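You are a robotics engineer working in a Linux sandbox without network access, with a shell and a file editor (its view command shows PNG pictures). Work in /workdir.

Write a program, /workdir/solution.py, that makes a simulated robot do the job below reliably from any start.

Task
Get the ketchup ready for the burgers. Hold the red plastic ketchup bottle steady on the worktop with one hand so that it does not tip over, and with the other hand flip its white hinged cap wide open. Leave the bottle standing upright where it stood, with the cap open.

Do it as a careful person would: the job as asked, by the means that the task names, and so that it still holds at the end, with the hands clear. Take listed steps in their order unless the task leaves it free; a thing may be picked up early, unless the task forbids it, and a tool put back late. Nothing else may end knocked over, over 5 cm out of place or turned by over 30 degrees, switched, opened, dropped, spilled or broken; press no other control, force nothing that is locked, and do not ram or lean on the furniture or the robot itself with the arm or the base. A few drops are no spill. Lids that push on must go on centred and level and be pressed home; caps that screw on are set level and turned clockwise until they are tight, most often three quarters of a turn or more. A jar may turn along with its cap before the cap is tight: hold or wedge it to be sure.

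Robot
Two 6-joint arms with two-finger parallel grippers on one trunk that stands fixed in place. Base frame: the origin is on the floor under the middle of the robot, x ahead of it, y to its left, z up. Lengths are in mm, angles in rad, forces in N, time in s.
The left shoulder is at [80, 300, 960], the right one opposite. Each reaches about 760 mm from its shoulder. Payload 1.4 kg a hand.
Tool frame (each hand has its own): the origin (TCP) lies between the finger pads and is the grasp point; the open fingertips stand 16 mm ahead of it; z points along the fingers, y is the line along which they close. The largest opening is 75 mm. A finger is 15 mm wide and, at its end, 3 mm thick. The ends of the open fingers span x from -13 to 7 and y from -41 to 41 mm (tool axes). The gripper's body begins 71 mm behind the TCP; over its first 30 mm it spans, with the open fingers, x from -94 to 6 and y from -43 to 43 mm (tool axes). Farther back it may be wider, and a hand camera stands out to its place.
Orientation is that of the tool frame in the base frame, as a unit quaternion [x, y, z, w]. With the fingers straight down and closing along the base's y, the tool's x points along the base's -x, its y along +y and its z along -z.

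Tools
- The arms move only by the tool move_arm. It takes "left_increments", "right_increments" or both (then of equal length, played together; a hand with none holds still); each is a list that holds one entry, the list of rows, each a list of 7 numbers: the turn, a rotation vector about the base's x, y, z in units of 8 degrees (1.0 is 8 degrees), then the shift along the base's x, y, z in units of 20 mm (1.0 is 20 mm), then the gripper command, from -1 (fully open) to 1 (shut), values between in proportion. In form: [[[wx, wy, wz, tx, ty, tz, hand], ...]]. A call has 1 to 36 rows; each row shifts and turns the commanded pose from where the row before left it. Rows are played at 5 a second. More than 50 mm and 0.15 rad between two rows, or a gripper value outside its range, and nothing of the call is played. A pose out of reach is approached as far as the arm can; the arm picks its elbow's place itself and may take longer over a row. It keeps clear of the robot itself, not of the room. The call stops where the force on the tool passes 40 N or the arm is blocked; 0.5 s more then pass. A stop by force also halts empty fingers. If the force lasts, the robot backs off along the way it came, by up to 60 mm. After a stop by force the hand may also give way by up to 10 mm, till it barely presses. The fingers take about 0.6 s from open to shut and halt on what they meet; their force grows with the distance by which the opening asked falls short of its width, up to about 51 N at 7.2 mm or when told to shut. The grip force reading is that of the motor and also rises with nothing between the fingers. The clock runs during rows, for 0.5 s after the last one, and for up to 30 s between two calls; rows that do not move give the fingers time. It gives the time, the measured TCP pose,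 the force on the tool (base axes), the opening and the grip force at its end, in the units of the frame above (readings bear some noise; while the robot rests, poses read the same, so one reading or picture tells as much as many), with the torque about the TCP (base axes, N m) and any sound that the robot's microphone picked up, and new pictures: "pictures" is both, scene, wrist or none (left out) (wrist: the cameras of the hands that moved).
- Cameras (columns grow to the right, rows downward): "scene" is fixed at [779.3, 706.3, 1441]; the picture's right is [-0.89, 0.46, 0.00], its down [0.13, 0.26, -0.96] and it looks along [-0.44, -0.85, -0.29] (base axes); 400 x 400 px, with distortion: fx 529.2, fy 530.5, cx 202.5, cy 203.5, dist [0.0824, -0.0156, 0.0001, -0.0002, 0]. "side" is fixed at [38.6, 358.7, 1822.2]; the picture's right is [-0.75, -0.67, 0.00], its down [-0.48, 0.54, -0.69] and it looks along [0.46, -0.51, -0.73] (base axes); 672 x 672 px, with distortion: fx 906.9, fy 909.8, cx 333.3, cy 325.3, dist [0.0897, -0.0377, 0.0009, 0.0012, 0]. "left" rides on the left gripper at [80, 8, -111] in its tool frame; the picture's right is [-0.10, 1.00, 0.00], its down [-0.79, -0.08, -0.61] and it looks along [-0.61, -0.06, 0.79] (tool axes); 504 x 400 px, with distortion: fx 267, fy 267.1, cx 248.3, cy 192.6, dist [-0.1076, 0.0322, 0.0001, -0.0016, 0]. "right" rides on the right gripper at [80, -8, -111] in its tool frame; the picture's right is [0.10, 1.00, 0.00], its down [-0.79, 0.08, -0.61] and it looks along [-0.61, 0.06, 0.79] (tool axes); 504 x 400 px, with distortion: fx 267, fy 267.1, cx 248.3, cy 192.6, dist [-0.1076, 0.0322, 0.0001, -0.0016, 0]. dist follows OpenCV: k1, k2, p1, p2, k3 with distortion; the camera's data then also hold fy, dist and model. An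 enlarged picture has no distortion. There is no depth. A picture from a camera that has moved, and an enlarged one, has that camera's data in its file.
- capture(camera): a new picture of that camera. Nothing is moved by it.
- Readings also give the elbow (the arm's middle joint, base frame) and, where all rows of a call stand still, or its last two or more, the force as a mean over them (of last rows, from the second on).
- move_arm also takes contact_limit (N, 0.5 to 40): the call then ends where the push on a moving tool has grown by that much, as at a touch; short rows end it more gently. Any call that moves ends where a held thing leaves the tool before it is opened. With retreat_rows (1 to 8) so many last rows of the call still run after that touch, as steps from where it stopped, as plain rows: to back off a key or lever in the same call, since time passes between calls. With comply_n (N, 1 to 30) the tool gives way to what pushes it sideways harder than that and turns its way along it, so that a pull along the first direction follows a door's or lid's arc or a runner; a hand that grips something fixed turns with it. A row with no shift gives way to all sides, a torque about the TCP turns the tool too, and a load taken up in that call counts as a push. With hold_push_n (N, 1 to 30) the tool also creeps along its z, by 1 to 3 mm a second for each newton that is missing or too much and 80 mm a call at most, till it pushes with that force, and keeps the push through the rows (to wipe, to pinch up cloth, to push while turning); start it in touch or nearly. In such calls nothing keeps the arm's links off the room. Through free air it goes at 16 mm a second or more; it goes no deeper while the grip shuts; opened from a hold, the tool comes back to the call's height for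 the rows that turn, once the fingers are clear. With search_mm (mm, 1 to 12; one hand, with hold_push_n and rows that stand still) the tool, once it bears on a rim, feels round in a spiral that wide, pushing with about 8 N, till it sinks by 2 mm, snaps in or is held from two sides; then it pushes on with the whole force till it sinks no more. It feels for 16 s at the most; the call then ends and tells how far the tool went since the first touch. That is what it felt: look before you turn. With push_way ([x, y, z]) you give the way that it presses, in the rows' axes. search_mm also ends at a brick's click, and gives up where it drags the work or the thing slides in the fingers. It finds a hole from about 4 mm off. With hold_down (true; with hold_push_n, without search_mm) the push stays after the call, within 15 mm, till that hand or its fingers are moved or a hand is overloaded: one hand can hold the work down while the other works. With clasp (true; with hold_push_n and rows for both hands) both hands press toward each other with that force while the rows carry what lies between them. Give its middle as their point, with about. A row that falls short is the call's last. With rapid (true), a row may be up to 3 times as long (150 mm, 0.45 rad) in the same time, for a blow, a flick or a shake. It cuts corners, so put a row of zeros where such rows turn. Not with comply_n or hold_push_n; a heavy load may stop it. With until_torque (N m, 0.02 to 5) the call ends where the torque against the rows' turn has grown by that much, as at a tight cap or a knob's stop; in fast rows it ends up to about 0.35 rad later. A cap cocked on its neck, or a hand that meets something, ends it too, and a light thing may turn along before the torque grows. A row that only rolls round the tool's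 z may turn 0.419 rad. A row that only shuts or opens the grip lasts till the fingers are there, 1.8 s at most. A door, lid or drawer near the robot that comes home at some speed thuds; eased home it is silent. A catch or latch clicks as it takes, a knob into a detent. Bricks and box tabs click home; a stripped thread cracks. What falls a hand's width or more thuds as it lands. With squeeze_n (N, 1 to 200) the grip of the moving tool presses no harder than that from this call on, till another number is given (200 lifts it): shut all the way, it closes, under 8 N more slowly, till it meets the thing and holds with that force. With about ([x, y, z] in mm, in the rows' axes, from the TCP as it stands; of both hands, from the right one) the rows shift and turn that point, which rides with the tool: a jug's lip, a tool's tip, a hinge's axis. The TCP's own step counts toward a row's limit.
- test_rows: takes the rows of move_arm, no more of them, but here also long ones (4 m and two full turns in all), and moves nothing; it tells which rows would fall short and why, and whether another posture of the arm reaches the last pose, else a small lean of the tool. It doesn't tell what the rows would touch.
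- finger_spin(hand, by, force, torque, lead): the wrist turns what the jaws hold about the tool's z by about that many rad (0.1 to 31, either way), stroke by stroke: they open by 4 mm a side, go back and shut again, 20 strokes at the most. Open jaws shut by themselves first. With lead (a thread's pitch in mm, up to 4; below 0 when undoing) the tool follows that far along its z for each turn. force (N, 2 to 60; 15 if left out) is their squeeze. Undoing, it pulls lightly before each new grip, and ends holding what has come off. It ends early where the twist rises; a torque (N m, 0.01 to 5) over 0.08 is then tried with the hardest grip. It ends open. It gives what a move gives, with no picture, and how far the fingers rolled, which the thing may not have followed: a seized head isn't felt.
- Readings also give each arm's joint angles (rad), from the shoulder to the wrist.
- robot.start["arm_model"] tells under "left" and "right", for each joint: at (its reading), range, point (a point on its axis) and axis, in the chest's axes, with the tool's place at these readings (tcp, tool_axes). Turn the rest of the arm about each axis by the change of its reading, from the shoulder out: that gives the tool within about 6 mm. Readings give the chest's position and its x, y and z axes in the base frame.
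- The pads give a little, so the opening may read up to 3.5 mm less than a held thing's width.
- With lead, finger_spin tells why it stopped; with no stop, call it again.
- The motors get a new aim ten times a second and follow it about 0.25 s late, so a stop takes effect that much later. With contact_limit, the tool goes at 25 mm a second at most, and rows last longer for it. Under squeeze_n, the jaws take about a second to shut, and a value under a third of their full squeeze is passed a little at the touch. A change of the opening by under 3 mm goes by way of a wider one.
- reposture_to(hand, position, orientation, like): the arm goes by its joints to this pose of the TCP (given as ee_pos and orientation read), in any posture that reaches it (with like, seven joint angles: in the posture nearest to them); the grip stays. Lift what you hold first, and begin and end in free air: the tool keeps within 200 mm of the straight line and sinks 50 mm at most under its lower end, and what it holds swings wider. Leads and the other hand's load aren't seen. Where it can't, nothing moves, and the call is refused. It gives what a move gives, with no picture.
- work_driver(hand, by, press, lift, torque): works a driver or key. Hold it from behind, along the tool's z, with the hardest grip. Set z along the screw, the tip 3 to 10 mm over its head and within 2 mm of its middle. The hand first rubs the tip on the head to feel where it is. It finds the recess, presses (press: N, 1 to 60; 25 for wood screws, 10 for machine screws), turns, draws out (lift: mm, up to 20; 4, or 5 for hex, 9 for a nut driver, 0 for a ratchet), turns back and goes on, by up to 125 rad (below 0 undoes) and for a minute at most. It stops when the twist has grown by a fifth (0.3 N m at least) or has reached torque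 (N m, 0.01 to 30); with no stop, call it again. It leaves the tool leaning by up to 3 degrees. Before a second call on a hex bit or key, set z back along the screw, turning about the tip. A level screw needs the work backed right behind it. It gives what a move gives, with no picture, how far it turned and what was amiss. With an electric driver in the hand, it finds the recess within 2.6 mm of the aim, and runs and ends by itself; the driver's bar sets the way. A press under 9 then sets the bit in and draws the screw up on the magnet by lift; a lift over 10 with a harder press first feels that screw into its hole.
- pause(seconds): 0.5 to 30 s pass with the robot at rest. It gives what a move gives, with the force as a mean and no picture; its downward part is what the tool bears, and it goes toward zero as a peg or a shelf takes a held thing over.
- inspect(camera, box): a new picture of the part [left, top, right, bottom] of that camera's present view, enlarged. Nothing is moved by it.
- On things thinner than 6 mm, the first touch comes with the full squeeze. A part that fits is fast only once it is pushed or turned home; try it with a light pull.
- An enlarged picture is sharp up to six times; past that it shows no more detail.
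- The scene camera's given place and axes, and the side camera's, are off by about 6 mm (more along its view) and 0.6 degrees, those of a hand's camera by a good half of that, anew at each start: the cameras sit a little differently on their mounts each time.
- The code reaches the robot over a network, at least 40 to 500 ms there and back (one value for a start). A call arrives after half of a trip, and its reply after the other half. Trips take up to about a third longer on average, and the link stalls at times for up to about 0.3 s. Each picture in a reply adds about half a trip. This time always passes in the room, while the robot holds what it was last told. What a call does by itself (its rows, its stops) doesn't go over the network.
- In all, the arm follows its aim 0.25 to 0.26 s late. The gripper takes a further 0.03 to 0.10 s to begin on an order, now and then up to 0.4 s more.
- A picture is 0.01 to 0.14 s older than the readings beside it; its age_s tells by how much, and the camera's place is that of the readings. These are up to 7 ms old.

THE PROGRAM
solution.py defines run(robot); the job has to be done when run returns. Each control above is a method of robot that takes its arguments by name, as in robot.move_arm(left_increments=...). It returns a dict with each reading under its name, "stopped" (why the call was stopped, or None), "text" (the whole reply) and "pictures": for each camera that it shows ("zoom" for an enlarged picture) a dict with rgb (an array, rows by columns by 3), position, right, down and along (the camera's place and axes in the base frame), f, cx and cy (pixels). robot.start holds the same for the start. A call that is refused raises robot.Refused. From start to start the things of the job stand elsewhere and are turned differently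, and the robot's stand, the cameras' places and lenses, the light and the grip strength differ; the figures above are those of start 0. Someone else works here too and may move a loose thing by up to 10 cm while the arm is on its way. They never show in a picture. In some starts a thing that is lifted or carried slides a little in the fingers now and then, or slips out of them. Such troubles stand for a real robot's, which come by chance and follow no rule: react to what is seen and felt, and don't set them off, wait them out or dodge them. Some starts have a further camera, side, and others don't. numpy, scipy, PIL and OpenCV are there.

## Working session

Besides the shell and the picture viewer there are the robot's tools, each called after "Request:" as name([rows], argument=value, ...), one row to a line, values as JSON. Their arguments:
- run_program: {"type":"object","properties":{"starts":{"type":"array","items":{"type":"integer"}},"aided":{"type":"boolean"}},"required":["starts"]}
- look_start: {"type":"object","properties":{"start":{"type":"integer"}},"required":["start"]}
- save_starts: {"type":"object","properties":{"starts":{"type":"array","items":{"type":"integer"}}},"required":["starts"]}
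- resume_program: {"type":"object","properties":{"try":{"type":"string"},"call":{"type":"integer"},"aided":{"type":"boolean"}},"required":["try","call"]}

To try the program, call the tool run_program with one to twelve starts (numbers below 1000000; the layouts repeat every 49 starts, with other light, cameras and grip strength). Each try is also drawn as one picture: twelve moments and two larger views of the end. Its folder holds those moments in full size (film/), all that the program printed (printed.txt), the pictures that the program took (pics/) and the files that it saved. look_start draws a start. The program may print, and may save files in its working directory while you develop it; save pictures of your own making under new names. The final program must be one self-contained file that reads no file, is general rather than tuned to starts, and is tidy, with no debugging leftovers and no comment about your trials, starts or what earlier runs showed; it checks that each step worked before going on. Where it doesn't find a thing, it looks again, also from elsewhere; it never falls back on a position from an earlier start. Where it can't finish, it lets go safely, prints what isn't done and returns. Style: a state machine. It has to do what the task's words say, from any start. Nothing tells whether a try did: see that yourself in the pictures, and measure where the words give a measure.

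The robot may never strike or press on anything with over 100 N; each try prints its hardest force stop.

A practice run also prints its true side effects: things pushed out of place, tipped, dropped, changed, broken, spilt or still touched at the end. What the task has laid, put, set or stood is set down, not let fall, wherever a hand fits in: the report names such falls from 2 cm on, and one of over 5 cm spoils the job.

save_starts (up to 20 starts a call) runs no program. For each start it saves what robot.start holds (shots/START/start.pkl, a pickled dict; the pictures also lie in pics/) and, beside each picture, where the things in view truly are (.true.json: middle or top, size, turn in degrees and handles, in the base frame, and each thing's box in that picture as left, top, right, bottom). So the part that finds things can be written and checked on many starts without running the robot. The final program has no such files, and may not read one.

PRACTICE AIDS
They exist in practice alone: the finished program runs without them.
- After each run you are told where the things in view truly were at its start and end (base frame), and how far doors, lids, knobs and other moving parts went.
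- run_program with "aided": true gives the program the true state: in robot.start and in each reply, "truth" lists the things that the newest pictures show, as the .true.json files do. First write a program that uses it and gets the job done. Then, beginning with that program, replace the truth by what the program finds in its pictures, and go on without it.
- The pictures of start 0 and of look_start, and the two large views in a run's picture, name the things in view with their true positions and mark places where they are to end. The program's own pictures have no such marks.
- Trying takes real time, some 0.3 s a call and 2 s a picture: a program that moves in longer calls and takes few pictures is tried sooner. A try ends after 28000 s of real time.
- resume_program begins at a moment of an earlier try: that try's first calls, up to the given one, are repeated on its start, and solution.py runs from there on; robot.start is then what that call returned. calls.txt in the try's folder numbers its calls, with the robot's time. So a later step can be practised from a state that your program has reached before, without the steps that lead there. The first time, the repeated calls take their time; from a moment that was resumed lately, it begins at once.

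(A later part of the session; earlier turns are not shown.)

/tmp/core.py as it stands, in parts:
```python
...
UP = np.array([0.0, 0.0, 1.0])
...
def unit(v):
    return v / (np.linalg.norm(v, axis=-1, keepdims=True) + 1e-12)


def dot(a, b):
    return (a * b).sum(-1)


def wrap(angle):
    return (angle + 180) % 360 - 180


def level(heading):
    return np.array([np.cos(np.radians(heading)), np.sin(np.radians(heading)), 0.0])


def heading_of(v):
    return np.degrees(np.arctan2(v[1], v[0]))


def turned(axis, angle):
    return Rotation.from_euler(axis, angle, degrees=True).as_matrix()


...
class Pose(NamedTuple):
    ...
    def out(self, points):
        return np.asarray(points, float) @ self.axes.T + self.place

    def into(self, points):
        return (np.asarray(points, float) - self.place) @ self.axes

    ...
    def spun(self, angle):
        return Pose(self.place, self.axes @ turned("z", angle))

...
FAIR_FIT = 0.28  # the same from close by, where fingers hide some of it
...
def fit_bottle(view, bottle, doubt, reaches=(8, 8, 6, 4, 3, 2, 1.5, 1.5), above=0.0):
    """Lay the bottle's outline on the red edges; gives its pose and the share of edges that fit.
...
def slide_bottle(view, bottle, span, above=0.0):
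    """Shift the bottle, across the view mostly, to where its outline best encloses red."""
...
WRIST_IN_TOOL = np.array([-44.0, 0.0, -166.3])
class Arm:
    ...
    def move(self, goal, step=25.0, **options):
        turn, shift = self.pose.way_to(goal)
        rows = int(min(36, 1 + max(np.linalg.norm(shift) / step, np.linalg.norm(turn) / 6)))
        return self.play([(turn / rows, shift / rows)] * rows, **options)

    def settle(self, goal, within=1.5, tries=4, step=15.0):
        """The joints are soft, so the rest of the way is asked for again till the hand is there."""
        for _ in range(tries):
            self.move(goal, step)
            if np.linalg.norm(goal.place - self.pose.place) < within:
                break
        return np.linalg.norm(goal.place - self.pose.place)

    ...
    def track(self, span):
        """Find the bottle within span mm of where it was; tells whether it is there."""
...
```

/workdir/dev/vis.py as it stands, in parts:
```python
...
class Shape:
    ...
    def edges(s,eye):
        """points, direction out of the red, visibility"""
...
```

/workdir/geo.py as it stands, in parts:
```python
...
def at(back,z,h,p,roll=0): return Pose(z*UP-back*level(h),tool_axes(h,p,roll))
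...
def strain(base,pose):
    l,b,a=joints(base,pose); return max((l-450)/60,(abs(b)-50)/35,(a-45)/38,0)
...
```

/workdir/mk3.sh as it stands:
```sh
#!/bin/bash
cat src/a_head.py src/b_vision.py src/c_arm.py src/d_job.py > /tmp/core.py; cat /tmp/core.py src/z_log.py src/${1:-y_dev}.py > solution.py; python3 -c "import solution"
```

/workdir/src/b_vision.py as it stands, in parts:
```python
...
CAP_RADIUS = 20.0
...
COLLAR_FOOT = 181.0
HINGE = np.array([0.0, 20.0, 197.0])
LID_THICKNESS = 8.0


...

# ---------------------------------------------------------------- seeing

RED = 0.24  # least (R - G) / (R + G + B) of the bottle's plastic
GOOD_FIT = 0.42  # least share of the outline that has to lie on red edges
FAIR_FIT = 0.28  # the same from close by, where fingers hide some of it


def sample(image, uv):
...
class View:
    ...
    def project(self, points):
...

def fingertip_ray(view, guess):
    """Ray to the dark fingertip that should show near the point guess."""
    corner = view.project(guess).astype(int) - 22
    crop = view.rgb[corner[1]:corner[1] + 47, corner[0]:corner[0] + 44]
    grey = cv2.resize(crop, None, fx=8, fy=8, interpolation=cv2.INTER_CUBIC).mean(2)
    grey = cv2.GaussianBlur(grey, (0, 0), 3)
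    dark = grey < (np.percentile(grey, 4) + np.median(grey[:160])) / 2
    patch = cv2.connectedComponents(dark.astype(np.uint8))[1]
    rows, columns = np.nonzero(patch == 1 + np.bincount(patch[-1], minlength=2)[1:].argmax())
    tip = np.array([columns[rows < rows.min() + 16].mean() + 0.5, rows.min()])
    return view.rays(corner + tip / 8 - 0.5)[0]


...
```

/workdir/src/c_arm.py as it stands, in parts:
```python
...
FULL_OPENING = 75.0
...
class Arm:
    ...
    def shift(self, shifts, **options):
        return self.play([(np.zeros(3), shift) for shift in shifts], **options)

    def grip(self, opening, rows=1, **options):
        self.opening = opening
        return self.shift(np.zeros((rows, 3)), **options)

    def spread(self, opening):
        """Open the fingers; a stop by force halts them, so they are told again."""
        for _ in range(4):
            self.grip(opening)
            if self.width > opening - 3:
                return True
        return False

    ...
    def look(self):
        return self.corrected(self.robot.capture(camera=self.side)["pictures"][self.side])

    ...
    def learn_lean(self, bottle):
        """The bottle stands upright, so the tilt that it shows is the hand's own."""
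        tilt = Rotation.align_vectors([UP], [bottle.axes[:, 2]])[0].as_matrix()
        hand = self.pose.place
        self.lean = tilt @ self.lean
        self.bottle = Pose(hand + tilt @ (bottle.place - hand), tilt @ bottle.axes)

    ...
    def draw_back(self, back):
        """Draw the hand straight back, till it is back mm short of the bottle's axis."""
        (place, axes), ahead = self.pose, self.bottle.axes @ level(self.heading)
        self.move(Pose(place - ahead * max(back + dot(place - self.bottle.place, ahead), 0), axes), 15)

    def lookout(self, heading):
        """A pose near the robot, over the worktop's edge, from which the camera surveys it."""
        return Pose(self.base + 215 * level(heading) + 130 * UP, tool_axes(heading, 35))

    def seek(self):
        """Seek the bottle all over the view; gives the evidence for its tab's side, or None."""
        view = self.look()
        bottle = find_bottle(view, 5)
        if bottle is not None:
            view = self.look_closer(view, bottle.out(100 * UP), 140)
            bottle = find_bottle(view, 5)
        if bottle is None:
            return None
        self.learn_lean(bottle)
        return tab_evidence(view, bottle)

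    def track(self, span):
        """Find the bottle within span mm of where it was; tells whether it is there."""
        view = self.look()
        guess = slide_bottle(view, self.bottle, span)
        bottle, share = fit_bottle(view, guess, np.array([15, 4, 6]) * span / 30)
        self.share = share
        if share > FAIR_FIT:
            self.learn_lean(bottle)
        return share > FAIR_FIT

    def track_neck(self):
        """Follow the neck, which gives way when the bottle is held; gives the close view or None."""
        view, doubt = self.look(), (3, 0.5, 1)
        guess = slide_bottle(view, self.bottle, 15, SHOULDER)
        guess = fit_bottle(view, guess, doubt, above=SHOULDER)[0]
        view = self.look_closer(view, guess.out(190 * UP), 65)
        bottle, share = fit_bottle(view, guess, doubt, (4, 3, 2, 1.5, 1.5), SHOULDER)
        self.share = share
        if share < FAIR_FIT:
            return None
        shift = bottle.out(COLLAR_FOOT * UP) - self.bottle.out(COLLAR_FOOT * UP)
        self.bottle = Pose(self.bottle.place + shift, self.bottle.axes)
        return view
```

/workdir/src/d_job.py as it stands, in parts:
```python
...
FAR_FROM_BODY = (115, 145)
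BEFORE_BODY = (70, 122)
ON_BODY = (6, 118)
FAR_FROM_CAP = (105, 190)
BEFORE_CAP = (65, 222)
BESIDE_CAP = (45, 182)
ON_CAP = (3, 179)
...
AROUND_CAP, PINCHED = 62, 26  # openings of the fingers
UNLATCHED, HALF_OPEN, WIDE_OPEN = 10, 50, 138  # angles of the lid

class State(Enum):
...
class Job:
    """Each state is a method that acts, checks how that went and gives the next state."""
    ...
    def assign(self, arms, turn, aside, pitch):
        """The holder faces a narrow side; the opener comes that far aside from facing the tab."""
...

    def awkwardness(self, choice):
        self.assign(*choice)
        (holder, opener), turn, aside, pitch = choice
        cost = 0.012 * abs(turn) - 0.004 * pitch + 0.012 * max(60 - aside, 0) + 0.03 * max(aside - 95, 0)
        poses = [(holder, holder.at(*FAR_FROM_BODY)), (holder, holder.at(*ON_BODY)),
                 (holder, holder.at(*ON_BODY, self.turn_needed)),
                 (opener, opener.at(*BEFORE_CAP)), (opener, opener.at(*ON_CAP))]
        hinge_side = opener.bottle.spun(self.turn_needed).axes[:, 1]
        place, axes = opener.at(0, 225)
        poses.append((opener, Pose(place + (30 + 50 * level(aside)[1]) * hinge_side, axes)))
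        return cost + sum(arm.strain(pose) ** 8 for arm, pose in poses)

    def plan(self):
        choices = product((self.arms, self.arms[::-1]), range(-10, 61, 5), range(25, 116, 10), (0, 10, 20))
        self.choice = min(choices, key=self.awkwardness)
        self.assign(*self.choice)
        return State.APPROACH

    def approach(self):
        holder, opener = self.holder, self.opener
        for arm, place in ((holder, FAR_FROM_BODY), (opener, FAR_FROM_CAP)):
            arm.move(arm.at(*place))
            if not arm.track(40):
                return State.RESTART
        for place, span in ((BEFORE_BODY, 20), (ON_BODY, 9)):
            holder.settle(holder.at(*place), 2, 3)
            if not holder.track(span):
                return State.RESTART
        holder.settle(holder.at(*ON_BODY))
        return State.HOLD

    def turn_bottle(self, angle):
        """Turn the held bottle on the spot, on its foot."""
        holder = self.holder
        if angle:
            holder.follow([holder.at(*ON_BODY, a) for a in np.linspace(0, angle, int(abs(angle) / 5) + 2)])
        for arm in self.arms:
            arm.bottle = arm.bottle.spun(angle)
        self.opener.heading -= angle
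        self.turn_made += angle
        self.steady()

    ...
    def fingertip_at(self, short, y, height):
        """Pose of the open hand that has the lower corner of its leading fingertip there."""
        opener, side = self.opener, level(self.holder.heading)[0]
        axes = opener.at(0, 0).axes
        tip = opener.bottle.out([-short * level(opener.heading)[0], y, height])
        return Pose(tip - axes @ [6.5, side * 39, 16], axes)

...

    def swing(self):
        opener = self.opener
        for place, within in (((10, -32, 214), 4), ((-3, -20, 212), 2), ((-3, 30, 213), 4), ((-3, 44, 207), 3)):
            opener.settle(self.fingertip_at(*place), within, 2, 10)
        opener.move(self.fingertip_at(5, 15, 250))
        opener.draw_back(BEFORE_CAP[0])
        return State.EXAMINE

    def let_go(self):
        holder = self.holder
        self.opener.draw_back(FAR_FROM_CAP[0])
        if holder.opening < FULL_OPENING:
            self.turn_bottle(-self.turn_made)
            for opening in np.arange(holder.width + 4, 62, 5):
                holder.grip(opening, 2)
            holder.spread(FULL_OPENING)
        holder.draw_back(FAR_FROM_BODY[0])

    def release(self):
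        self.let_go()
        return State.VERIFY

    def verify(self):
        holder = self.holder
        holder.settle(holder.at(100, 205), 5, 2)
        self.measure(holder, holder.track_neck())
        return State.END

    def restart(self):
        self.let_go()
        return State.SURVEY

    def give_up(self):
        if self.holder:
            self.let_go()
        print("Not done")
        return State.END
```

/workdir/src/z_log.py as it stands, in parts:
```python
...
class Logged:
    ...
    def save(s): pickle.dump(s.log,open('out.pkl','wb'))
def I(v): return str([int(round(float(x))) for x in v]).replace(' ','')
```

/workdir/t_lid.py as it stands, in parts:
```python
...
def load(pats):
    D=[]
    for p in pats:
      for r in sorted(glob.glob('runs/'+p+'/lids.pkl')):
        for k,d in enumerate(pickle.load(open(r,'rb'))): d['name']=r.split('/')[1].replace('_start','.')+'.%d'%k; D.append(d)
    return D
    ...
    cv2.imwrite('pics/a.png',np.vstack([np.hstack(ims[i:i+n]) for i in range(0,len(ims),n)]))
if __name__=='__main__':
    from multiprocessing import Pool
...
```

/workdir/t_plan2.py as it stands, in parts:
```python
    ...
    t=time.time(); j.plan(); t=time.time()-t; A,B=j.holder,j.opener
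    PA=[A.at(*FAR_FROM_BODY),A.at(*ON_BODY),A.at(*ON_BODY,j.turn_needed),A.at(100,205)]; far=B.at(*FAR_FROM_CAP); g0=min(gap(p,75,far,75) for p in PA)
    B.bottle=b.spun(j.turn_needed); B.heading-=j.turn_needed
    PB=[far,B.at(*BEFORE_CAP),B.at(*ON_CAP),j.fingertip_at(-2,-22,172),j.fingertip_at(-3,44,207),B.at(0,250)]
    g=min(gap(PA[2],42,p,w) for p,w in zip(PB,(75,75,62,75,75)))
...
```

```bash
cd /workdir; python3 - <<'E'
import re
p='src/b_vision.py'; s=open(p).read()
s=s.replace('''HINGE = np.array([0.0, 20.0, 197.0])
LID_THICKNESS = 8.0
''','''HINGE = np.array([0.0, 20.5, 198.5])
LID_RIMS = (-1.0, 9.5)  # heights of the shut lid's lower and upper rim over the hinge
''')
s=s.replace('''

# ---------------------------------------------------------------- seeing
''','''

def lid_outline(eye, angle):
    """Edges of the lid at that angle as seen from eye (bottle frame), as pairs of points."""
    lid = Pose(HINGE, turned("x", -angle))
    middle = -HINGE * [0, 1, 0]
    sight = lid.into(eye) - middle
    outward = np.array([level(bearing) for bearing in range(0, 361, 6)])
    ring = middle + CAP_RADIUS * outward
    near = outward[1:] @ sight > CAP_RADIUS
    low, high = LID_RIMS
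    lines = [(ring + low * UP, near | (sight[2] < low)), (ring + high * UP, near | (sight[2] > high))]
    lines += [(point + np.linspace(low, high, 5)[:, None] * UP, slice(None))
              for point in ring[1:][near != np.roll(near, -1)]]
    pairs = lid.out(np.vstack([np.stack([line[:-1], line[1:]], 1)[shown] for line, shown in lines]))
    x, y, z = (pairs[:, :1] + unit(eye - pairs[:, :1]) * np.arange(0, 90, 1.5)[:, None]).T
    behind_collar = (np.hypot(x, y) < CAP_RADIUS + 2) & (z < HINGE[2] + 1)
    return pairs[~behind_collar.any(0)]


# ---------------------------------------------------------------- seeing
''')
s=s.replace('''def fingertip_ray(view, guess):''','''def measure_lid(view, bottle):
    """The angle at which the lid's outline lies best along the picture's edges."""
    scale = view.scale(bottle.out(HINGE))
    image = np.log(cv2.GaussianBlur(view.rgb.astype(np.float32), (0, 0), 0.55 * scale) + 20)
    right, down = (cv2.Sobel(image, -1, *order) * scale / 8 for order in ((1, 0), (0, 1)))
    grain = -((right + 1j * down) ** 2).mean(2)  # each edge's direction, as a doubled angle
    grain /= np.abs(grain) + FAINT_EDGE ** 2
    shifts = np.array(list(product(range(-6, 7), repeat=2)))

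    def score(angle):
        ends = view.project(bottle.out(lid_outline(bottle.into(view.eye), angle)))
        along = (ends[:, 1] - ends[:, 0]) @ [1, 1j] / scale
        u, v = np.clip(ends.mean(1) + scale * shifts[:, None] + 0.5, 0, view.size - 1).astype(int).T
        match = np.maximum((grain[v, u].T * np.exp(-2j * np.angle(along))).real, 0) ** 4
        return np.max((match - 0.27) @ np.abs(along) - 0.3 * dot(shifts, shifts))

    return max(range(0, 160, 3), key=score)


def fingertip_ray(view, guess):''')
s=s.replace('''fingers hide some of it
''','''fingers hide some of it
FAINT_EDGE = 0.006  # least relative change of brightness over a mm that counts as an edge
''')
open(p,'w').write(s)

p='src/d_job.py'; s=open(p).read()
s=s.replace('''ON_BODY = (6, 118)
FAR_FROM_CAP = (105, 190)
''','''ON_BODY = (9, 117)
FAR_FROM_CAP = (90, 185)
CLEAR_OF_CAP = (90, 245)
''')
a=s.index('    def awkwardness'); b=s.index('    def turn_bottle')
s=s[:a]+'''    def awkwardness(self, choice):
        """Grows as the arms near their limits or spread beyond the shoulders, where other things stand."""
        self.assign(*choice)
        (holder, opener), turn, aside, pitch = choice
        cost = 0.012 * abs(turn) - 0.004 * pitch + 0.02 * max(60 - aside, 0) + 0.03 * max(aside - 95, 0)
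        place, axes = opener.at(0, 220)
        past_hinge = place + (44 + 39 * level(aside)[1]) * opener.bottle.spun(self.turn_needed).axes[:, 1]
        for arm, pose in ((holder, holder.at(*FAR_FROM_BODY)), (holder, holder.at(*ON_BODY)),
                          (holder, holder.at(*ON_BODY, self.turn_needed)),
                          (opener, opener.at(*FAR_FROM_CAP)), (opener, opener.at(*CLEAR_OF_CAP)),
                          (opener, opener.at(*ON_CAP)), (opener, Pose(past_hinge, axes))):
            sprawl = abs(pose.out(WRIST_IN_TOOL)[1]) - abs(arm.base[1]) + 65
            cost += arm.strain(pose) ** 8 + (max(sprawl, 0) / 50) ** 2
        return cost

    def plan(self):
        choices = product((self.arms, self.arms[::-1]), range(-15, 71, 5), range(25, 116, 10), (0, 10, 20))
        self.choice = min(choices, key=self.awkwardness)
        self.assign(*self.choice)
        return State.APPROACH

    def approach(self):
        holder, opener = self.holder, self.opener
        opener.move(opener.at(*FAR_FROM_CAP))
        if not opener.track(40):
            return State.RESTART
        opener.move(opener.at(*CLEAR_OF_CAP))
        for place, span in ((FAR_FROM_BODY, 40), (BEFORE_BODY, 20), (ON_BODY, 9)):
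            holder.settle(holder.at(*place), span / 5, 3, 25)
            if not holder.track(span):
                return State.RESTART
        holder.settle(holder.at(*ON_BODY))
        return State.HOLD

'''+s[b:]
open(p,'w').write(s)
E
sed -i 's/far=B.at(\*FAR_FROM_CAP); g0=min(gap(p,75,far,75) for p in PA)/far=B.at(*FAR_FROM_CAP); g0=min(gap(p,75,B.at(*CLEAR_OF_CAP),75) for p in PA)/; s/B.at(0,250)\]/B.at(*CLEAR_OF_CAP)]/' t_plan2.py; ./mk3.sh; python3 - <<'E'
from geo import *
class R: start={}
j=Job(R()); b=Pose(np.zeros(3),np.eye(3))
for a in j.arms: a.bottle=b
j.holder,j.opener=A,B=j.arms
for hh in (0,180):
  A.heading=hh
  for aside in (25,60,95):
    B.heading=90+aside*level(hh)[0]; print(hh,aside,[j.fingertip_at(*p).place.round() for p in ((-2,-22,172),(-3,44,207))])
E
```

```text
0 25 [array([ 41., -20., 178.]), array([ 41.,  46., 214.])]
0 60 [array([ 32.,   4., 178.]), array([ 31.,  70., 214.])]
0 95 [array([ 11.,  18., 178.]), array([ 10.,  84., 214.])]
180 25 [array([-41., -20., 178.]), array([-41.,  46., 214.])]
180 60 [array([-32.,   4., 178.]), array([-31.,  70., 214.])]
180 95 [array([-11.,  18., 178.]), array([-10.,  84., 214.])]
```

```bash
cd /workdir; python3 t_plan2.py | paste - - | column -t -s$'\t'
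```

```text
bash: column: command not found
```

```bash
cd /workdir; python3 t_plan2.py | tr -d "(),'" | paste - - - -d'|'
```

```text
0 63 l 55 105 10 0.62 0.66 30 14|1 -91 r 70 115 0 0.54 0.80 28 8|2 -106 l 50 55 0 0.10 0.60 30 9
3 -108 l 70 55 20 0.53 0.00 20 7|4 89 r 70 35 20 0.63 0.06 11 6|5 -81 l 55 35 0 0.57 0.51 25 7
6 54 l 25 115 0 0.60 0.91 30 8|7 154 r 0 55 10 0.60 0.49 30 8|8 30 l 0 115 0 0.79 0.76 30 8
9 -53 r 45 105 20 0.59 0.62 30 14|10 114 r 20 45 0 0.03 0.64 30 8|11 -43 r 55 115 20 0.89 0.00 30 7
12 106 r 60 25 0 0.79 0.66 9 5|13 -76 r 70 105 0 0.74 0.72 30 15|14 -12 r 10 95 20 0.92 0.61 30 18
15 122 r 65 45 20 0.66 0.00 20 6|16 -4 r 10 115 20 0.81 0.04 30 7|17 -137 l 30 55 0 0.62 0.46 30 9
18 117 r 70 35 20 0.58 0.00 11 6|19 64 l 55 105 20 0.62 0.47 30 14|20 135 r 25 25 0 0.36 0.54 30 5
21 -139 l 30 55 0 0.65 0.30 30 9|22 -52 r 35 105 10 0.54 0.70 30 14|23 -89 l 70 55 0 0.33 0.52 25 9
24 156 r 15 25 20 0.95 0.62 30 6|25 -41 r 40 105 20 0.73 0.57 30 14|26 -143 l 25 45 0 0.63 0.31 30 8
27 -100 l 70 55 20 0.37 0.60 20 7|28 24 l 35 115 20 0.89 0.00 30 7|29 69 r 70 45 0 1.03 0.59 25 8
30 -46 r 60 115 20 0.91 0.00 30 7|31 127 r 45 25 0 0.82 0.57 25 5|32 -5 r 10 115 20 0.80 0.15 30 7
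33 141 r 30 55 0 0.53 0.30 30 9|34 143 r 15 55 0 0.14 0.58 30 9|35 -118 l 50 25 10 0.33 0.17 22 5
36 -140 l 35 55 20 0.43 0.00 30 7|37 -11 r 20 115 20 0.85 0.00 30 7|38 51 l 45 105 20 0.58 0.69 30 14 platter 26
39 98 r 65 35 20 0.40 0.00 20 6|40 156 r 25 25 20 0.45 0.00 29 6|41 151 r 20 25 0 0.64 0.49 30 5
42 160 r 0 55 0 0.56 0.54 30 9|43 -166 l 0 65 10 0.78 0.52 30 11|44 -14 l 5 115 20 1.10 0.00 30 7
45 20 l 25 115 20 0.77 0.11 30 7|46 124 r 50 25 20 1.00 0.56 20 6|47 144 r 30 25 0 0.83 0.52 28 5
48 -59 r 60 95 20 0.74 0.75 30 18|0.38889217376708984|
```

```bash
cd /workdir; sed -i 's/abs(arm.base\[1\]) + 65/abs(arm.base[1]) + 50/; s/(max(sprawl, 0) \/ 50) \*\* 2/(max(sprawl, 0) \/ 90) ** 2/; s/0.03 \* max(aside - 95, 0)/(max(aside - 95, 0) \/ 18) ** 2/; s/range(25, 116, 10)/range(30, 111, 10)/' src/d_job.py; ./mk3.sh; python3 t_plan2.py | tr -d "(),'" | paste - - - -d'|'
```

```text
0 63 l 60 100 10 0.77 0.66 30 16|1 -91 l 70 30 10 0.35 0.25 0 6 roll 46|2 -106 l 55 60 0 0.27 0.60 30 10
3 -108 l 60 60 20 0.21 0.50 29 9|4 89 r 70 50 20 0.63 0.70 20 6|5 -81 l 70 50 0 0.57 0.54 25 8
6 54 l 35 110 0 0.90 0.72 30 13|7 154 r 5 60 10 0.60 0.50 30 9|8 30 l 15 100 0 0.84 0.76 30 17
9 -53 r 50 100 20 0.74 0.62 30 16|10 114 r 35 60 0 0.17 0.64 30 10|11 -43 r 45 100 20 0.60 0.61 30 16
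12 106 r 65 30 0 0.93 0.64 9 6|13 -76 l 70 30 0 0.69 0.55 0 6|14 -12 r 5 100 20 0.92 0.61 30 16
15 122 r 60 50 20 0.51 0.00 21 6|16 -4 r 5 100 20 0.81 0.63 30 16|17 -137 l 25 50 0 0.47 0.46 30 8
18 117 r 70 40 20 0.58 0.00 20 6|19 64 l 60 100 20 0.77 0.47 30 16|20 135 r 30 30 0 0.55 0.55 30 6
21 -139 l 30 60 0 0.65 0.51 30 10|22 -52 r 40 100 10 0.69 0.70 30 16|23 -89 l 65 50 0 0.27 0.51 25 8
24 156 r 15 30 20 0.95 0.78 30 6|25 -41 r 40 100 10 0.73 0.70 30 16|26 -143 l 20 40 0 0.48 0.32 30 8
27 -100 l 70 60 10 0.37 0.44 23 9|28 24 l 25 100 20 0.60 0.67 30 16 roll 47|29 69 r 65 40 0 1.03 0.57 25 8
30 -46 r 55 100 20 0.77 0.50 30 16|31 127 r 50 30 0 0.96 0.55 25 6|32 -5 r 10 110 20 0.80 0.45 30 12
33 141 r 30 60 0 0.53 0.53 30 10|34 143 r 20 60 0 0.31 0.58 30 10|35 -118 l 50 30 10 0.33 0.32 22 6
36 -140 l 25 60 20 0.10 0.56 30 9|37 -11 r 15 100 20 0.71 0.59 30 16|38 51 l 50 100 20 0.73 0.69 30 16 platter 15
39 98 r 70 60 20 0.40 0.54 21 9|40 156 r 30 40 20 0.60 0.00 30 6|41 151 r 25 30 0 0.78 0.48 30 6
42 160 r 5 60 0 0.56 0.54 30 10|43 -166 l 0 60 10 0.78 0.37 30 9|44 -14 l 0 110 20 1.10 0.25 30 12
45 20 l 25 100 20 0.77 0.71 30 16 roll 15|46 124 r 45 30 10 0.81 0.22 22 6|47 144 r 30 30 0 0.83 0.61 30 6
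48 -59 r 55 100 20 0.59 0.75 30 16|0.62652587890625|
```

```bash
cd /workdir; python3 - <<'E'
p='src/c_arm.py'; s=open(p).read()
a=s.index('    def track(self, span):'); b=s.index('    def track_neck')
s=s[:a]+'''    def sight(self, span, doubt):
        """The bottle's pose, if it shows within span mm of where it was."""
        view = self.look()
        bottle, share = fit_bottle(view, slide_bottle(view, self.bottle, span), doubt)
        self.share = share
        return bottle if share > FAIR_FIT else None

    def track(self, span):
        """Follow the bottle while it stands free; tells whether it is still there."""
        bottle = self.sight(span, np.array([15, 4, 6]) * span / 30)
        if bottle is not None:
            self.learn_lean(bottle)
        return bottle is not None

'''+s[b:]
s=s.replace('''    def seek(self):''','''    def retire(self):
        self.move(self.lookout(heading_of(self.bottle.place - self.base)), 30)

    def seek(self):''')
open(p,'w').write(s)

p='src/d_job.py'; s=open(p).read()
s=s.replace('''        self.choice = min(choices, key=self.awkwardness)
''','''        self.choice = min((c for c in choices if c[1] - c[2] <= 30), key=self.awkwardness)
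''')
s=s.replace('UNLATCHED, HALF_OPEN, WIDE_OPEN = 10, 50, 138','UNLATCHED, HALF_OPEN, WIDE_OPEN = 10, 32, 137')
a=s.index('    def swing(self):')
s=s[:a]+'''    def swing(self):
        opener = self.opener
        entry = np.clip(180 + 41 * level(min(self.lid_angle, 90))[1], 202, 212)
        for place, within in (((10, -32, entry + 2), 4), ((-3, -22, entry), 2), ((-3, -2, 212), 5),
                              ((-3, 30, 213), 4), ((-3, 44, 207), 3)):
            opener.settle(self.fingertip_at(*place), within, 2, 10)
        opener.move(self.fingertip_at(5, 15, 250))
        opener.draw_back(BEFORE_CAP[0])
        return State.EXAMINE

    def straighten(self):
        """Bring the holding hand over the bottle's foot, so that the bottle does not rock when let go."""
        holder = self.holder
        for _ in range(3):
            bottle = holder.sight(9, (5, 8, 5))
            self.tilt_note(bottle)
            if bottle is None:
                return
            overhang = ON_BODY[1] * bottle.axes[:, 2] * [1, 1, 0]
            if np.linalg.norm(overhang) < 5:
                return
            holder.shift([-overhang / 3] * 3)

    def let_go(self):
        holder, opener = self.holder, self.opener
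        opener.draw_back(CLEAR_OF_CAP[0])
        opener.retire()
        if holder.opening < FULL_OPENING:
            self.turn_bottle(-self.turn_made)
            self.straighten()
            for opening in np.arange(holder.width + 4, 62, 5):
                holder.grip(opening, 2)
            holder.spread(FULL_OPENING)
        holder.draw_back(FAR_FROM_CAP[0])

    def release(self):
        self.let_go()
        return State.VERIFY

    def verify(self):
        holder = self.holder
        bottle = holder.sight(40, (20, 5, 8))
        self.tilt_note(bottle)
        if bottle is not None:
            holder.bottle = bottle
        holder.settle(holder.at(*FAR_FROM_CAP), 5, 2)
        self.measure(holder, holder.track_neck())
        holder.retire()
        return State.END

    def restart(self):
        self.let_go()
        return State.SURVEY

    def give_up(self):
        if self.holder:
            self.let_go()
        print("Not done")
        return State.END
'''
open(p,'w').write(s)
E
cat > src/y_dev.py <<'E'

class Dev(Job):
    def note(s,t):
        B=s.opener; r=s.robot; click='C'*('click' in B.readings['text']); r.capture(camera=B.side); T=r.T
        print('',t,'L%.0f'%T['lid']['now'],'t%d'%(int(T['bottle'].get('top_z',0))%100),I(B.bottle.into(B.pose.place)),click,end=';')
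    def plan(s):
        st=super().plan(); print(s.holder.side,s.choice[1:],end=''); return st
    def tilt_note(s,b):
        T=s.robot.T; ax=np.array(T['lid']['axis']); x=-ax; top=np.array(T['lid']['pivot'])-20*unit(np.cross(UP,x)); z=unit(top-T['bottle']['centre']); R=s.holder.bottle.axes
        print(' tilt true',I(np.degrees(z@R)[:2]),'seen',None if b is None else (I(np.degrees(b.axes[:,2]@R)[:2]),I(s.holder.bottle.into(b.place))),'%.2f'%s.holder.share,end=';')
    def measure(s,arm,view):
        T=s.robot.T; a=T['lid']['now']; ax=T['lid']['axis']; e=measure_lid(view,arm.bottle) if view else None
        print('\nLID %.0f/%s'%(a,e),'fit %.2f'%arm.share,'dyaw %d'%wrap(heading_of(ax)+180-arm.bottle.yaw),I(s.holder.bottle.into(s.holder.pose.place)),end=' ')
        if view: s.data.append(dict(view=dict(rgb=view.rgb,position=view.eye,right=view.axes[0],down=view.axes[1],along=view.axes[2],f=view.focal[0],fy=view.focal[1],cx=view.centre[0],cy=view.centre[1]),bottle=tuple(arm.bottle),angle=a,heading=arm.heading))
        return e
    def restart(s): print('RESTART',[getattr(a,'share',None) for a in s.arms]); return super().restart()
def run(robot):
    r=Logged(robot); j=Dev(r); j.data=[]
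    try: j.run()
    finally: r.save(); pickle.dump(j.data,open('lids.pkl','wb'))
E
sed -i 's/A.at(100,205)/A.at(*FAR_FROM_CAP)/; s/for p in PA)$/for p in PA[:3])/' t_plan2.py; ./mk3.sh;  python3 t_plan2.py | tr -d "(),'" | awk '$7>0.9||$8>0.9||$9<15||NF>10'
```

```text
1 -91 l 70 40 10 0.35 0.68 23 7 roll 8
14 -12 r 5 100 20 0.92 0.61 30 16
24 156 r 15 30 20 0.95 0.78 30 6
28 24 l 25 100 20 0.60 0.67 30 16 roll 47
29 69 r 65 40 0 1.03 0.57 25 8
31 127 r 50 30 0 0.96 0.55 25 6
38 51 l 50 100 20 0.73 0.69 30 16 platter 15
44 -14 l 0 110 20 1.10 0.25 30 12
45 20 l 25 100 20 0.77 0.71 30 16 roll 15
0.42229413986206055
```

Request:
run_program(starts=[1,3,6,12,13,29,38,44,45,35], aided=true)

```text
start 1: the program ran to its end; ended at 109 s after 98 calls; force stops 0; side effects: none; picture: runs/047_start1/film.png
truly, at the start (base frame, mm): tomato ketchup bottle middle [579.0, -108.0, 1008.0], turned -1.0 degrees; tomato ketchup bottle flip lid middle [579.0, -108.0, 1110.0], turned to -0.0 degrees (shut 0.0, open 150.0); kitchen roll middle [478.0, -417.0, 1025.0], turned -60.0 degrees; dish brush middle [450.0, -625.0, 930.0], turned -78.0 degrees; bun top middle [731.0, 282.0, 931.0]; serving platter middle [732.0, 225.0, 920.0], turned -90.0 degrees; tongs middle [668.0, 566.0, 925.0], turned 92.0 degrees; bun top middle [731.0, 169.0, 931.0]
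truly, at the end (base frame, mm): tomato ketchup bottle middle [579.0, -97.0, 1010.0]; tomato ketchup bottle flip lid middle [576.0, -58.0, 1113.0], turned to 150.0 degrees (shut 0.0, open 150.0); kitchen roll middle [478.0, -417.0, 1025.0], turned -60.0 degrees
truly, parts that move: tomato ketchup bottle flip lid turns from 0 (shut) to 150 (open) degrees: -0 at the start, -0 to 150 on the way, 150 at the end; tap spout turns from -35 (shut) to 35 (open) degrees: 0 at the start, 0 to 0 on the way, 0 at the end
left (60, 30, 10)
LID 0/0 fit 0.53 dyaw 1 [-7,-9,117]  H L-0 t23 [2,-2,178] ;  L11 t10 [1,2,215] C;
LID 34/30 fit 0.51 dyaw 0 [-7,-10,117]  under L34 t11 [43,-13,185] ; up L42 t11 [35,-3,236] ;
LID 42/39 fit 0.58 dyaw 2 [-8,-4,117] 
LID 150/150 fit 0.76 dyaw 5 [-8,-1,115]  tilt true [2,-3] seen ('[-1,0]', '[6,3,-3]') 0.49; tilt true [0,0] seen ('[0,2]', '[3,0,1]') 0.72;
LID 150/150 fit 0.84 dyaw 6 [-94,-2,185]

start 3: the program ran to its end; ended at 83 s after 77 calls; force stops 1, the hardest at 40 N; side effects: none; picture: runs/047_start3/film.png
truly, at the start (base frame, mm): tomato ketchup bottle middle [463.0, -44.0, 1008.0], turned -18.0 degrees; tomato ketchup bottle flip lid middle [463.0, -44.0, 1110.0], turned to -0.0 degrees (shut 0.0, open 150.0); kitchen roll middle [478.0, -417.0, 1025.0], turned -60.0 degrees; dish brush middle [450.0, -625.0, 930.0], turned -78.0 degrees; bun top middle [731.0, 282.0, 931.0]; serving platter middle [732.0, 225.0, 920.0], turned -90.0 degrees; tongs middle [668.0, 566.0, 925.0], turned 92.0 degrees; bun top middle [731.0, 169.0, 931.0]
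truly, at the end (base frame, mm): tomato ketchup bottle middle [461.0, -36.0, 1010.0]; tomato ketchup bottle flip lid middle [469.0, 3.0, 1113.0], turned to 150.0 degrees (shut 0.0, open 150.0); kitchen roll middle [478.0, -417.0, 1025.0], turned -60.0 degrees
truly, parts that move: tomato ketchup bottle flip lid turns from 0 (shut) to 150 (open) degrees: -0 at the start, -0 to 150 on the way, 150 at the end
left (60, 60, 20)
LID -0/6 fit 0.41 dyaw -2 [-6,-8,116]  H L-0 t25 [3,-1,178] ; F!   L1 t7 [14,-21,188] ;
LID 74/75 fit 0.72 dyaw 0 [-6,-7,116] 
LID 150/150 fit 0.69 dyaw 1 [-7,-1,116]  tilt true [4,-2] seen ('[1,0]', '[-1,1,0]') 0.45; tilt true [0,0] seen ('[0,3]', '[-3,-6,-2]') 0.68;
LID 150/150 fit 0.83 dyaw 5 [-93,4,179]

start 6: the program ran to its end; ended at 98 s after 95 calls; force stops 0; side effects: none; picture: runs/047_start6/film.png
truly, at the start (base frame, mm): tomato ketchup bottle middle [516.0, 191.0, 1008.0], turned 144.0 degrees; tomato ketchup bottle flip lid middle [516.0, 191.0, 1110.0], turned to -0.0 degrees (shut 0.0, open 150.0); kitchen roll middle [478.0, -367.0, 1025.0], turned -60.0 degrees; dish brush middle [450.0, -575.0, 930.0], turned -78.0 degrees; serving platter middle [732.0, 275.0, 920.0], turned -90.0 degrees; bun top middle [731.0, 332.0, 931.0]; bun top middle [731.0, 219.0, 931.0]
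truly, at the end (base frame, mm): tomato ketchup bottle middle [516.0, 196.0, 1010.0]; tomato ketchup bottle flip lid middle [492.0, 165.0, 1113.0], turned to 150.0 degrees (shut 0.0, open 150.0); kitchen roll middle [478.0, -367.0, 1025.0], turned -60.0 degrees
truly, parts that move: tomato ketchup bottle flip lid turns from 0 (shut) to 150 (open) degrees: -0 at the start, -0 to 150 on the way, 150 at the end
left (35, 110, 0)
LID 0/9 fit 0.74 dyaw 2 [11,-1,119]  H L-0 t24 [-2,1,176] ;  L14 t11 [-2,4,188] C;
LID 15/21 fit 0.63 dyaw 0 [10,1,120]  under L15 t12 [0,21,178] ; up L37 t11 [-1,24,205] ;
LID 67/69 fit 0.98 dyaw -3 [9,0,118] 
LID 150/150 fit 0.94 dyaw -2 [8,0,118]  tilt true [0,0] seen ('[-2,1]', '[4,-4,-1]') 0.46; tilt true [0,0] seen ('[2,-2]', '[-13,-2,10]') 0.59;
LID 150/153 fit 0.70 dyaw 4 [96,2,183]

start 12: the program ran to its end; ended at 115 s after 80 calls; force stops 1, the hardest at 40 N; side effects: none; picture: runs/047_start12/film.png
truly, at the start (base frame, mm): tomato ketchup bottle middle [588.0, -122.0, 1008.0], turned -164.0 degrees; tomato ketchup bottle flip lid middle [588.0, -122.0, 1110.0], turned to -0.0 degrees (shut 0.0, open 150.0); kitchen roll middle [478.0, -467.0, 1025.0], turned -60.0 degrees; tongs middle [668.0, 516.0, 925.0], turned 92.0 degrees; dish brush middle [450.0, -675.0, 930.0], turned -78.0 degrees; bun top middle [731.0, 232.0, 931.0]; serving platter middle [732.0, 175.0, 920.0], turned -90.0 degrees
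truly, at the end (base frame, mm): tomato ketchup bottle middle [589.0, -123.0, 1010.0]; tomato ketchup bottle flip lid middle [598.0, -161.0, 1113.0], turned to 150.0 degrees (shut 0.0, open 150.0); kitchen roll middle [478.0, -467.0, 1025.0], turned -60.0 degrees
truly, parts that move: tomato ketchup bottle flip lid turns from 0 (shut) to 150 (open) degrees: -0 at the start, -0 to 150 on the way, 150 at the end
right (60, 30, 0)
LID -0/0 fit 0.58 dyaw 2 [5,-9,113]  H L-0 t19 [-1,-2,178] ; F!   L147 t7 [1,-3,181] ;
LID 112/120 fit 0.54 dyaw 2 [7,-3,112] 
LID 150/153 fit 0.56 dyaw 0 [8,0,112]  tilt true [0,2] seen ('[1,2]', '[-2,-3,-3]') 0.38; tilt true [0,0] seen ('[2,1]', '[-11,-5,1]') 0.74;
LID 150/150 fit 0.75 dyaw 1 [95,0,188]

start 13: the program ran to its end; ended at 130 s after 131 calls; force stops 1, the hardest at 40 N; side effects: none; picture: runs/047_start13/film.png
truly, at the start (base frame, mm): tomato ketchup bottle middle [586.0, -27.0, 1008.0], turned 14.0 degrees; tomato ketchup bottle flip lid middle [586.0, -27.0, 1110.0], turned to -0.0 degrees (shut 0.0, open 150.0); kitchen roll middle [578.0, -417.0, 1025.0], turned -60.0 degrees; dish brush middle [550.0, -625.0, 930.0], turned -78.0 degrees; bun top middle [831.0, 282.0, 931.0]; serving platter middle [832.0, 225.0, 920.0], turned -90.0 degrees
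truly, at the end (base frame, mm): tomato ketchup bottle middle [570.0, -24.0, 1010.0]; tomato ketchup bottle flip lid middle [560.0, 14.0, 1113.0], turned to 150.0 degrees (shut 0.0, open 150.0); kitchen roll middle [578.0, -417.0, 1025.0], turned -60.0 degrees
truly, parts that move: tomato ketchup bottle flip lid turns from 0 (shut) to 150 (open) degrees: -0 at the start, -0 to 150 on the way, 150 at the end
right (65, 110, 0)
LID 0/9 fit 0.69 dyaw -3 [-13,-7,117]  H L0 t20 [3,1,177] ;  L1 t9 [8,4,182] ;
LID 1/6 fit 0.80 dyaw -1 [-7,-1,118]  under L1 t13 [0,19,179] ; up L1 t11 [1,32,237] ;
LID 1/9 fit 0.73 dyaw 0 [-7,-2,118]  H L1 t10 [2,1,179] ; F!   L1 t9 [1,3,206] ;
LID 1/9 fit 0.79 dyaw -1 [-12,-6,117]  under L2 t11 [1,19,178] ; up L47 t11 [0,30,221] ;
LID 47/51 fit 0.84 dyaw -2 [-7,1,117] 
LID 150/150 fit 0.73 dyaw 0 [-7,1,115]  tilt true [7,-3] seen None 0.23; tilt true [0,0] seen ('[0,0]', '[-12,9,1]') 0.70;
LID 150/153 fit 0.97 dyaw -1 [-96,-1,181]

start 29: the program ran to its end; ended at 152 s after 129 calls; force stops 1, the hardest at 40 N; side effects: none; picture: runs/047_start29/film.png
truly, at the start (base frame, mm): tomato ketchup bottle middle [472.0, -105.0, 1008.0], turned 159.0 degrees; tomato ketchup bottle flip lid middle [472.0, -105.0, 1110.0], turned to -0.0 degrees (shut 0.0, open 150.0); kitchen roll middle [478.0, -467.0, 1025.0], turned -60.0 degrees; tongs middle [668.0, 516.0, 925.0], turned 92.0 degrees; dish brush middle [450.0, -675.0, 930.0], turned -78.0 degrees; bun top middle [731.0, 232.0, 931.0]; serving platter middle [732.0, 175.0, 920.0], turned -90.0 degrees
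truly, at the end (base frame, mm): tomato ketchup bottle middle [491.0, -100.0, 1010.0]; tomato ketchup bottle flip lid middle [475.0, -136.0, 1113.0], turned to 150.0 degrees (shut 0.0, open 150.0); kitchen roll middle [478.0, -467.0, 1025.0], turned -60.0 degrees
truly, parts that move: tomato ketchup bottle flip lid turns from 0 (shut) to 150 (open) degrees: -0 at the start, -0 to 150 on the way, 150 at the end
right (70, 40, 0)
LID -0/0 fit 0.49 dyaw 9 [6,-9,114]  H L-0 t29 [-3,-2,178] ;  L0 t22 [-6,-4,181] ;
LID 0/0 fit 0.39 dyaw 5 [10,-1,114]  under L-0 t20 [-40,-9,178] ; up L-0 t24 [-40,-3,211] ;
LID 0/0 fit 0.59 dyaw 3 [9,-1,114]  H L-0 t21 [-3,-2,178] ; F!   L1 t8 [3,-7,209] C;
LID 28/24 fit 0.64 dyaw 4 [8,-5,114]  under L28 t12 [-39,-8,180] ; up L45 t8 [-32,3,220] ;
LID 45/48 fit 0.67 dyaw 1 [9,-1,113] 
LID 150/150 fit 0.54 dyaw 0 [10,1,112]  tilt true [6,3] seen None 0.24; tilt true [0,0] seen ('[-1,1]', '[-6,-11,2]') 0.78;
LID 150/150 fit 0.87 dyaw 1 [94,0,183]

start 38: the program ran to its end; ended at 137 s after 96 calls; force stops 0; side effects: none; picture: runs/047_start38/film.png
truly, at the start (base frame, mm): tomato ketchup bottle middle [505.0, -4.0, 1008.0], turned 141.0 degrees; tomato ketchup bottle flip lid middle [505.0, -4.0, 1110.0], turned to -0.0 degrees (shut 0.0, open 150.0); kitchen roll middle [378.0, -417.0, 1025.0], turned -60.0 degrees; bun top middle [631.0, 282.0, 931.0]; serving platter middle [632.0, 225.0, 920.0], turned -90.0 degrees; bun top middle [631.0, 169.0, 931.0]; dish brush middle [350.0, -625.0, 930.0], turned -78.0 degrees; tongs middle [568.0, 566.0, 925.0], turned 92.0 degrees; sponge middle [500.0, -680.0, 926.0]
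truly, at the end (base frame, mm): tomato ketchup bottle middle [508.0, -3.0, 1010.0]; tomato ketchup bottle flip lid middle [480.0, -31.0, 1113.0], turned to 150.0 degrees (shut 0.0, open 150.0); kitchen roll middle [378.0, -417.0, 1025.0], turned -60.0 degrees; bun top middle [631.0, 169.0, 931.0]; serving platter middle [632.0, 225.0, 920.0], turned -90.0 degrees; bun top middle [631.0, 282.0, 931.0]
truly, parts that move: tomato ketchup bottle flip lid turns from 0 (shut) to 150 (open) degrees: -0 at the start, -0 to 150 on the way, 150 at the end
left (50, 100, 20)
LID -0/0 fit 0.79 dyaw 0 [13,-7,122]  H L-0 t18 [-3,0,179] ;  L1 t7 [2,1,221] ;
LID 1/0 fit 0.84 dyaw 0 [14,-7,121]  under L63 t7 [-4,19,185] ; up L63 t7 [-4,24,213] ;
LID 77/72 fit 0.78 dyaw -2 [8,0,119] 
LID 150/150 fit 0.76 dyaw -3 [8,0,119]  tilt true [1,-1] seen ('[2,0]', '[-5,-3,-3]') 0.52; tilt true [0,0] seen ('[1,1]', '[-6,-13,-1]') 0.76;
LID 150/153 fit 0.86 dyaw -3 [95,2,187]

start 44: the program ran to its end; ended at 101 s after 111 calls; force stops 1, the hardest at 40 N; side effects: none; picture: runs/047_start44/film.png
truly, at the start (base frame, mm): tomato ketchup bottle middle [504.0, -130.0, 1008.0], turned 76.0 degrees; tomato ketchup bottle flip lid middle [504.0, -130.0, 1110.0], turned to -0.0 degrees (shut 0.0, open 150.0); kitchen roll middle [528.0, -467.0, 1025.0], turned -60.0 degrees
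truly, at the end (base frame, mm): tomato ketchup bottle middle [504.0, -130.0, 1010.0]; tomato ketchup bottle flip lid middle [466.0, -119.0, 1113.0], turned to 150.0 degrees (shut 0.0, open 150.0); bun top middle [781.0, 119.0, 931.0]; kitchen roll middle [528.0, -467.0, 1025.0], turned -60.0 degrees; serving platter middle [782.0, 175.0, 920.0], turned -90.0 degrees; bun top middle [781.0, 232.0, 931.0]
truly, parts that move: tomato ketchup bottle flip lid turns from 0 (shut) to 150 (open) degrees: -0 at the start, -0 to 150 on the way, 150 at the end
left (0, 110, 20)
LID 0/0 fit 0.86 dyaw 0 [10,-2,117]  H L0 t21 [-3,1,179] ;  L0 t12 [-6,0,222] C;
LID 0/0 fit 0.83 dyaw 0 [11,-3,116]  under L0 t16 [1,17,185] ; up L0 t16 [6,33,237] ;
LID -0/0 fit 0.75 dyaw 0 [9,-2,117]  H L-0 t15 [-2,0,180] ; F!   L1 t8 [-15,12,183] C;
LID 57/57 fit 0.83 dyaw -2 [10,2,115] 
LID 150/153 fit 0.84 dyaw -1 [10,2,115]  tilt true [2,1] seen ('[3,1]', '[-6,0,0]') 0.44; tilt true [1,0] seen ('[2,1]', '[-7,0,-1]') 0.43; tilt true [0,0] seen ('[0,0]', '[-3,3,-2]') 0.72;
LID 150/150 fit 0.93 dyaw 3 [83,2,184]

start 45: the program ran to its end; ended at 90 s after 82 calls; force stops 0; side effects: none; picture: runs/047_start45/film.png
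truly, at the start (base frame, mm): tomato ketchup bottle middle [533.0, -59.0, 1008.0], turned 110.0 degrees; tomato ketchup bottle flip lid middle [533.0, -59.0, 1110.0], turned to -0.0 degrees (shut 0.0, open 150.0); kitchen roll middle [528.0, -367.0, 1025.0], turned -60.0 degrees; dish brush middle [500.0, -575.0, 930.0], turned -78.0 degrees
truly, at the end (base frame, mm): tomato ketchup bottle middle [520.0, -53.0, 1010.0]; tomato ketchup bottle flip lid middle [483.0, -65.0, 1113.0], turned to 150.0 degrees (shut 0.0, open 150.0); kitchen roll middle [528.0, -367.0, 1025.0], turned -60.0 degrees
truly, parts that move: tomato ketchup bottle flip lid turns from 0 (shut) to 150 (open) degrees: -0 at the start, -0 to 150 on the way, 150 at the end
left (25, 100, 20)
LID -0/0 fit 0.80 dyaw 1 [11,-4,117]  H L-0 t18 [-1,-1,181] ;  L3 t10 [-23,15,186] C;
LID 52/48 fit 0.63 dyaw -2 [5,6,115] 
LID 150/147 fit 0.56 dyaw 0 [8,3,119]  tilt true [-5,-2] seen ('[-2,-3]', '[5,8,1]') 0.47; tilt true [-2,-1] seen ('[0,-1]', '[1,8,5]') 0.42; tilt true [0,0] seen ('[0,0]', '[7,5,-2]') 0.74;
LID 150/150 fit 0.87 dyaw 0 [90,2,186]

start 35: the program ran to its end; ended at 86 s after 80 calls; force stops 0; side effects: none; picture: runs/047_start35/film.png
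truly, at the start (base frame, mm): tomato ketchup bottle middle [600.0, -94.0, 1008.0], turned -28.0 degrees; tomato ketchup bottle flip lid middle [600.0, -94.0, 1110.0], turned to -0.0 degrees (shut 0.0, open 150.0); kitchen roll middle [478.0, -417.0, 1025.0], turned -60.0 degrees; dish brush middle [450.0, -625.0, 930.0], turned -78.0 degrees; bun top middle [731.0, 282.0, 931.0]; serving platter middle [732.0, 225.0, 920.0], turned -90.0 degrees; tongs middle [668.0, 566.0, 925.0], turned 92.0 degrees; bun top middle [731.0, 169.0, 931.0]
truly, at the end (base frame, mm): tomato ketchup bottle middle [600.0, -95.0, 1010.0]; tomato ketchup bottle flip lid middle [617.0, -59.0, 1113.0], turned to 150.0 degrees (shut 0.0, open 150.0); kitchen roll middle [478.0, -417.0, 1025.0], turned -60.0 degrees
truly, parts that move: tomato ketchup bottle flip lid turns from 0 (shut) to 150 (open) degrees: -0 at the start, -0 to 150 on the way, 150 at the end; tap spout turns from -35 (shut) to 35 (open) degrees: 0 at the start, 0 to 0 on the way, 0 at the end
left (50, 30, 10)
LID 0/0 fit 0.64 dyaw 1 [-7,-7,116]  H L0 t21 [0,-2,179] ;  L18 t10 [-3,0,215] ;
LID 48/45 fit 0.75 dyaw 2 [-7,-4,115] 
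LID 150/147 fit 0.49 dyaw 3 [-7,-4,116]  tilt true [1,-1] seen ('[-1,-1]', '[6,-1,-3]') 0.56; tilt true [0,0] seen ('[1,2]', '[2,-13,0]') 0.74;
LID 150/150 fit 0.87 dyaw 4 [-94,-2,182]
```

```bash
cd /workdir; cat > t_lid3.py <<'E'
import sys,glob,pickle,time,numpy as np
from multiprocessing import Pool
src=open('/tmp/core.py').read()
D=[]
for p in sys.argv[1].split(','):
    for r in sorted(glob.glob('runs/'+p+'/lids.pkl')):
        for k,d in enumerate(pickle.load(open(r,'rb'))): d['name']=r.split('/')[1].replace('_start','.')+'.%d'%k; D.append(d)
A=np.arange(0,160,3)
def one(i): d=D[i]; return G['measure_lid'](G['View'](d['view']),G['Pose'](*d['bottle']))
for subs in eval(sys.argv[2]):
    s=src.replace('return max(range(0, 160, 3), key=score)','return np.array([score(a) for a in range(0,160,3)])')
    for a,b in subs: assert a in s,a; s=s.replace(a,b)
    G={'__name__':'__main__x'}; sys.modules['__main__x']=sys.modules['__main__']; exec(s,G)
    with Pool() as p: S=p.map(one,range(len(D)))
    e=np.array([A[s.argmax()] for s in S]); a=np.array([d['angle'] for d in D]); err=e-a
    mar=np.array([s[abs(A-x)<=15].max()-s[abs(A-x)>20].max() for s,x in zip(S,a)])
    print(subs,len(D),'shut',np.bincount(e[a<3]//3),'low',[(int(x),int(y)) for x,y in zip(a,e) if 3<=x<25],'wide',np.percentile(e[a>149],[0,5,50,100]),'bad',[(D[i]['name'],int(a[i]),int(e[i])) for i in np.nonzero(abs(err)>11)[0]],'margin',np.sort(mar)[:6].round())
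E
python3 t_lid3.py '04[4567]*' '[[],[("z < HINGE[2] + 1","z < HINGE[2] - 1.5")],[("z < HINGE[2] + 1","z < HINGE[2] + 4")]]'
```

```text
[] 145 shut [35  1  4  4] low [(23, 24), (18, 15), (21, 21), (22, 21), (20, 18), (14, 21)] wide [141. 144. 150. 156.] bad [('044.28.0', 53, 39)] margin [ 5.  7. 15. 19. 19. 20.]
[('z < HINGE[2] + 1', 'z < HINGE[2] - 1.5')] 145 shut [36  8] low [(23, 24), (18, 15), (21, 21), (22, 18), (20, 18), (14, 18)] wide [144.   144.45 150.   156.  ] bad [('044.28.0', 53, 39), ('046.4.9', 75, 87)] margin [14. 16. 16. 17. 19. 19.]
[('z < HINGE[2] + 1', 'z < HINGE[2] + 4')] 145 shut [39  3  2] low [(23, 24), (18, 15), (21, 24), (22, 21), (20, 18), (14, 21)] wide [141. 144. 150. 156.] bad [('044.28.0', 53, 42)] margin [ 5. 10. 15. 15. 15. 16.]
```

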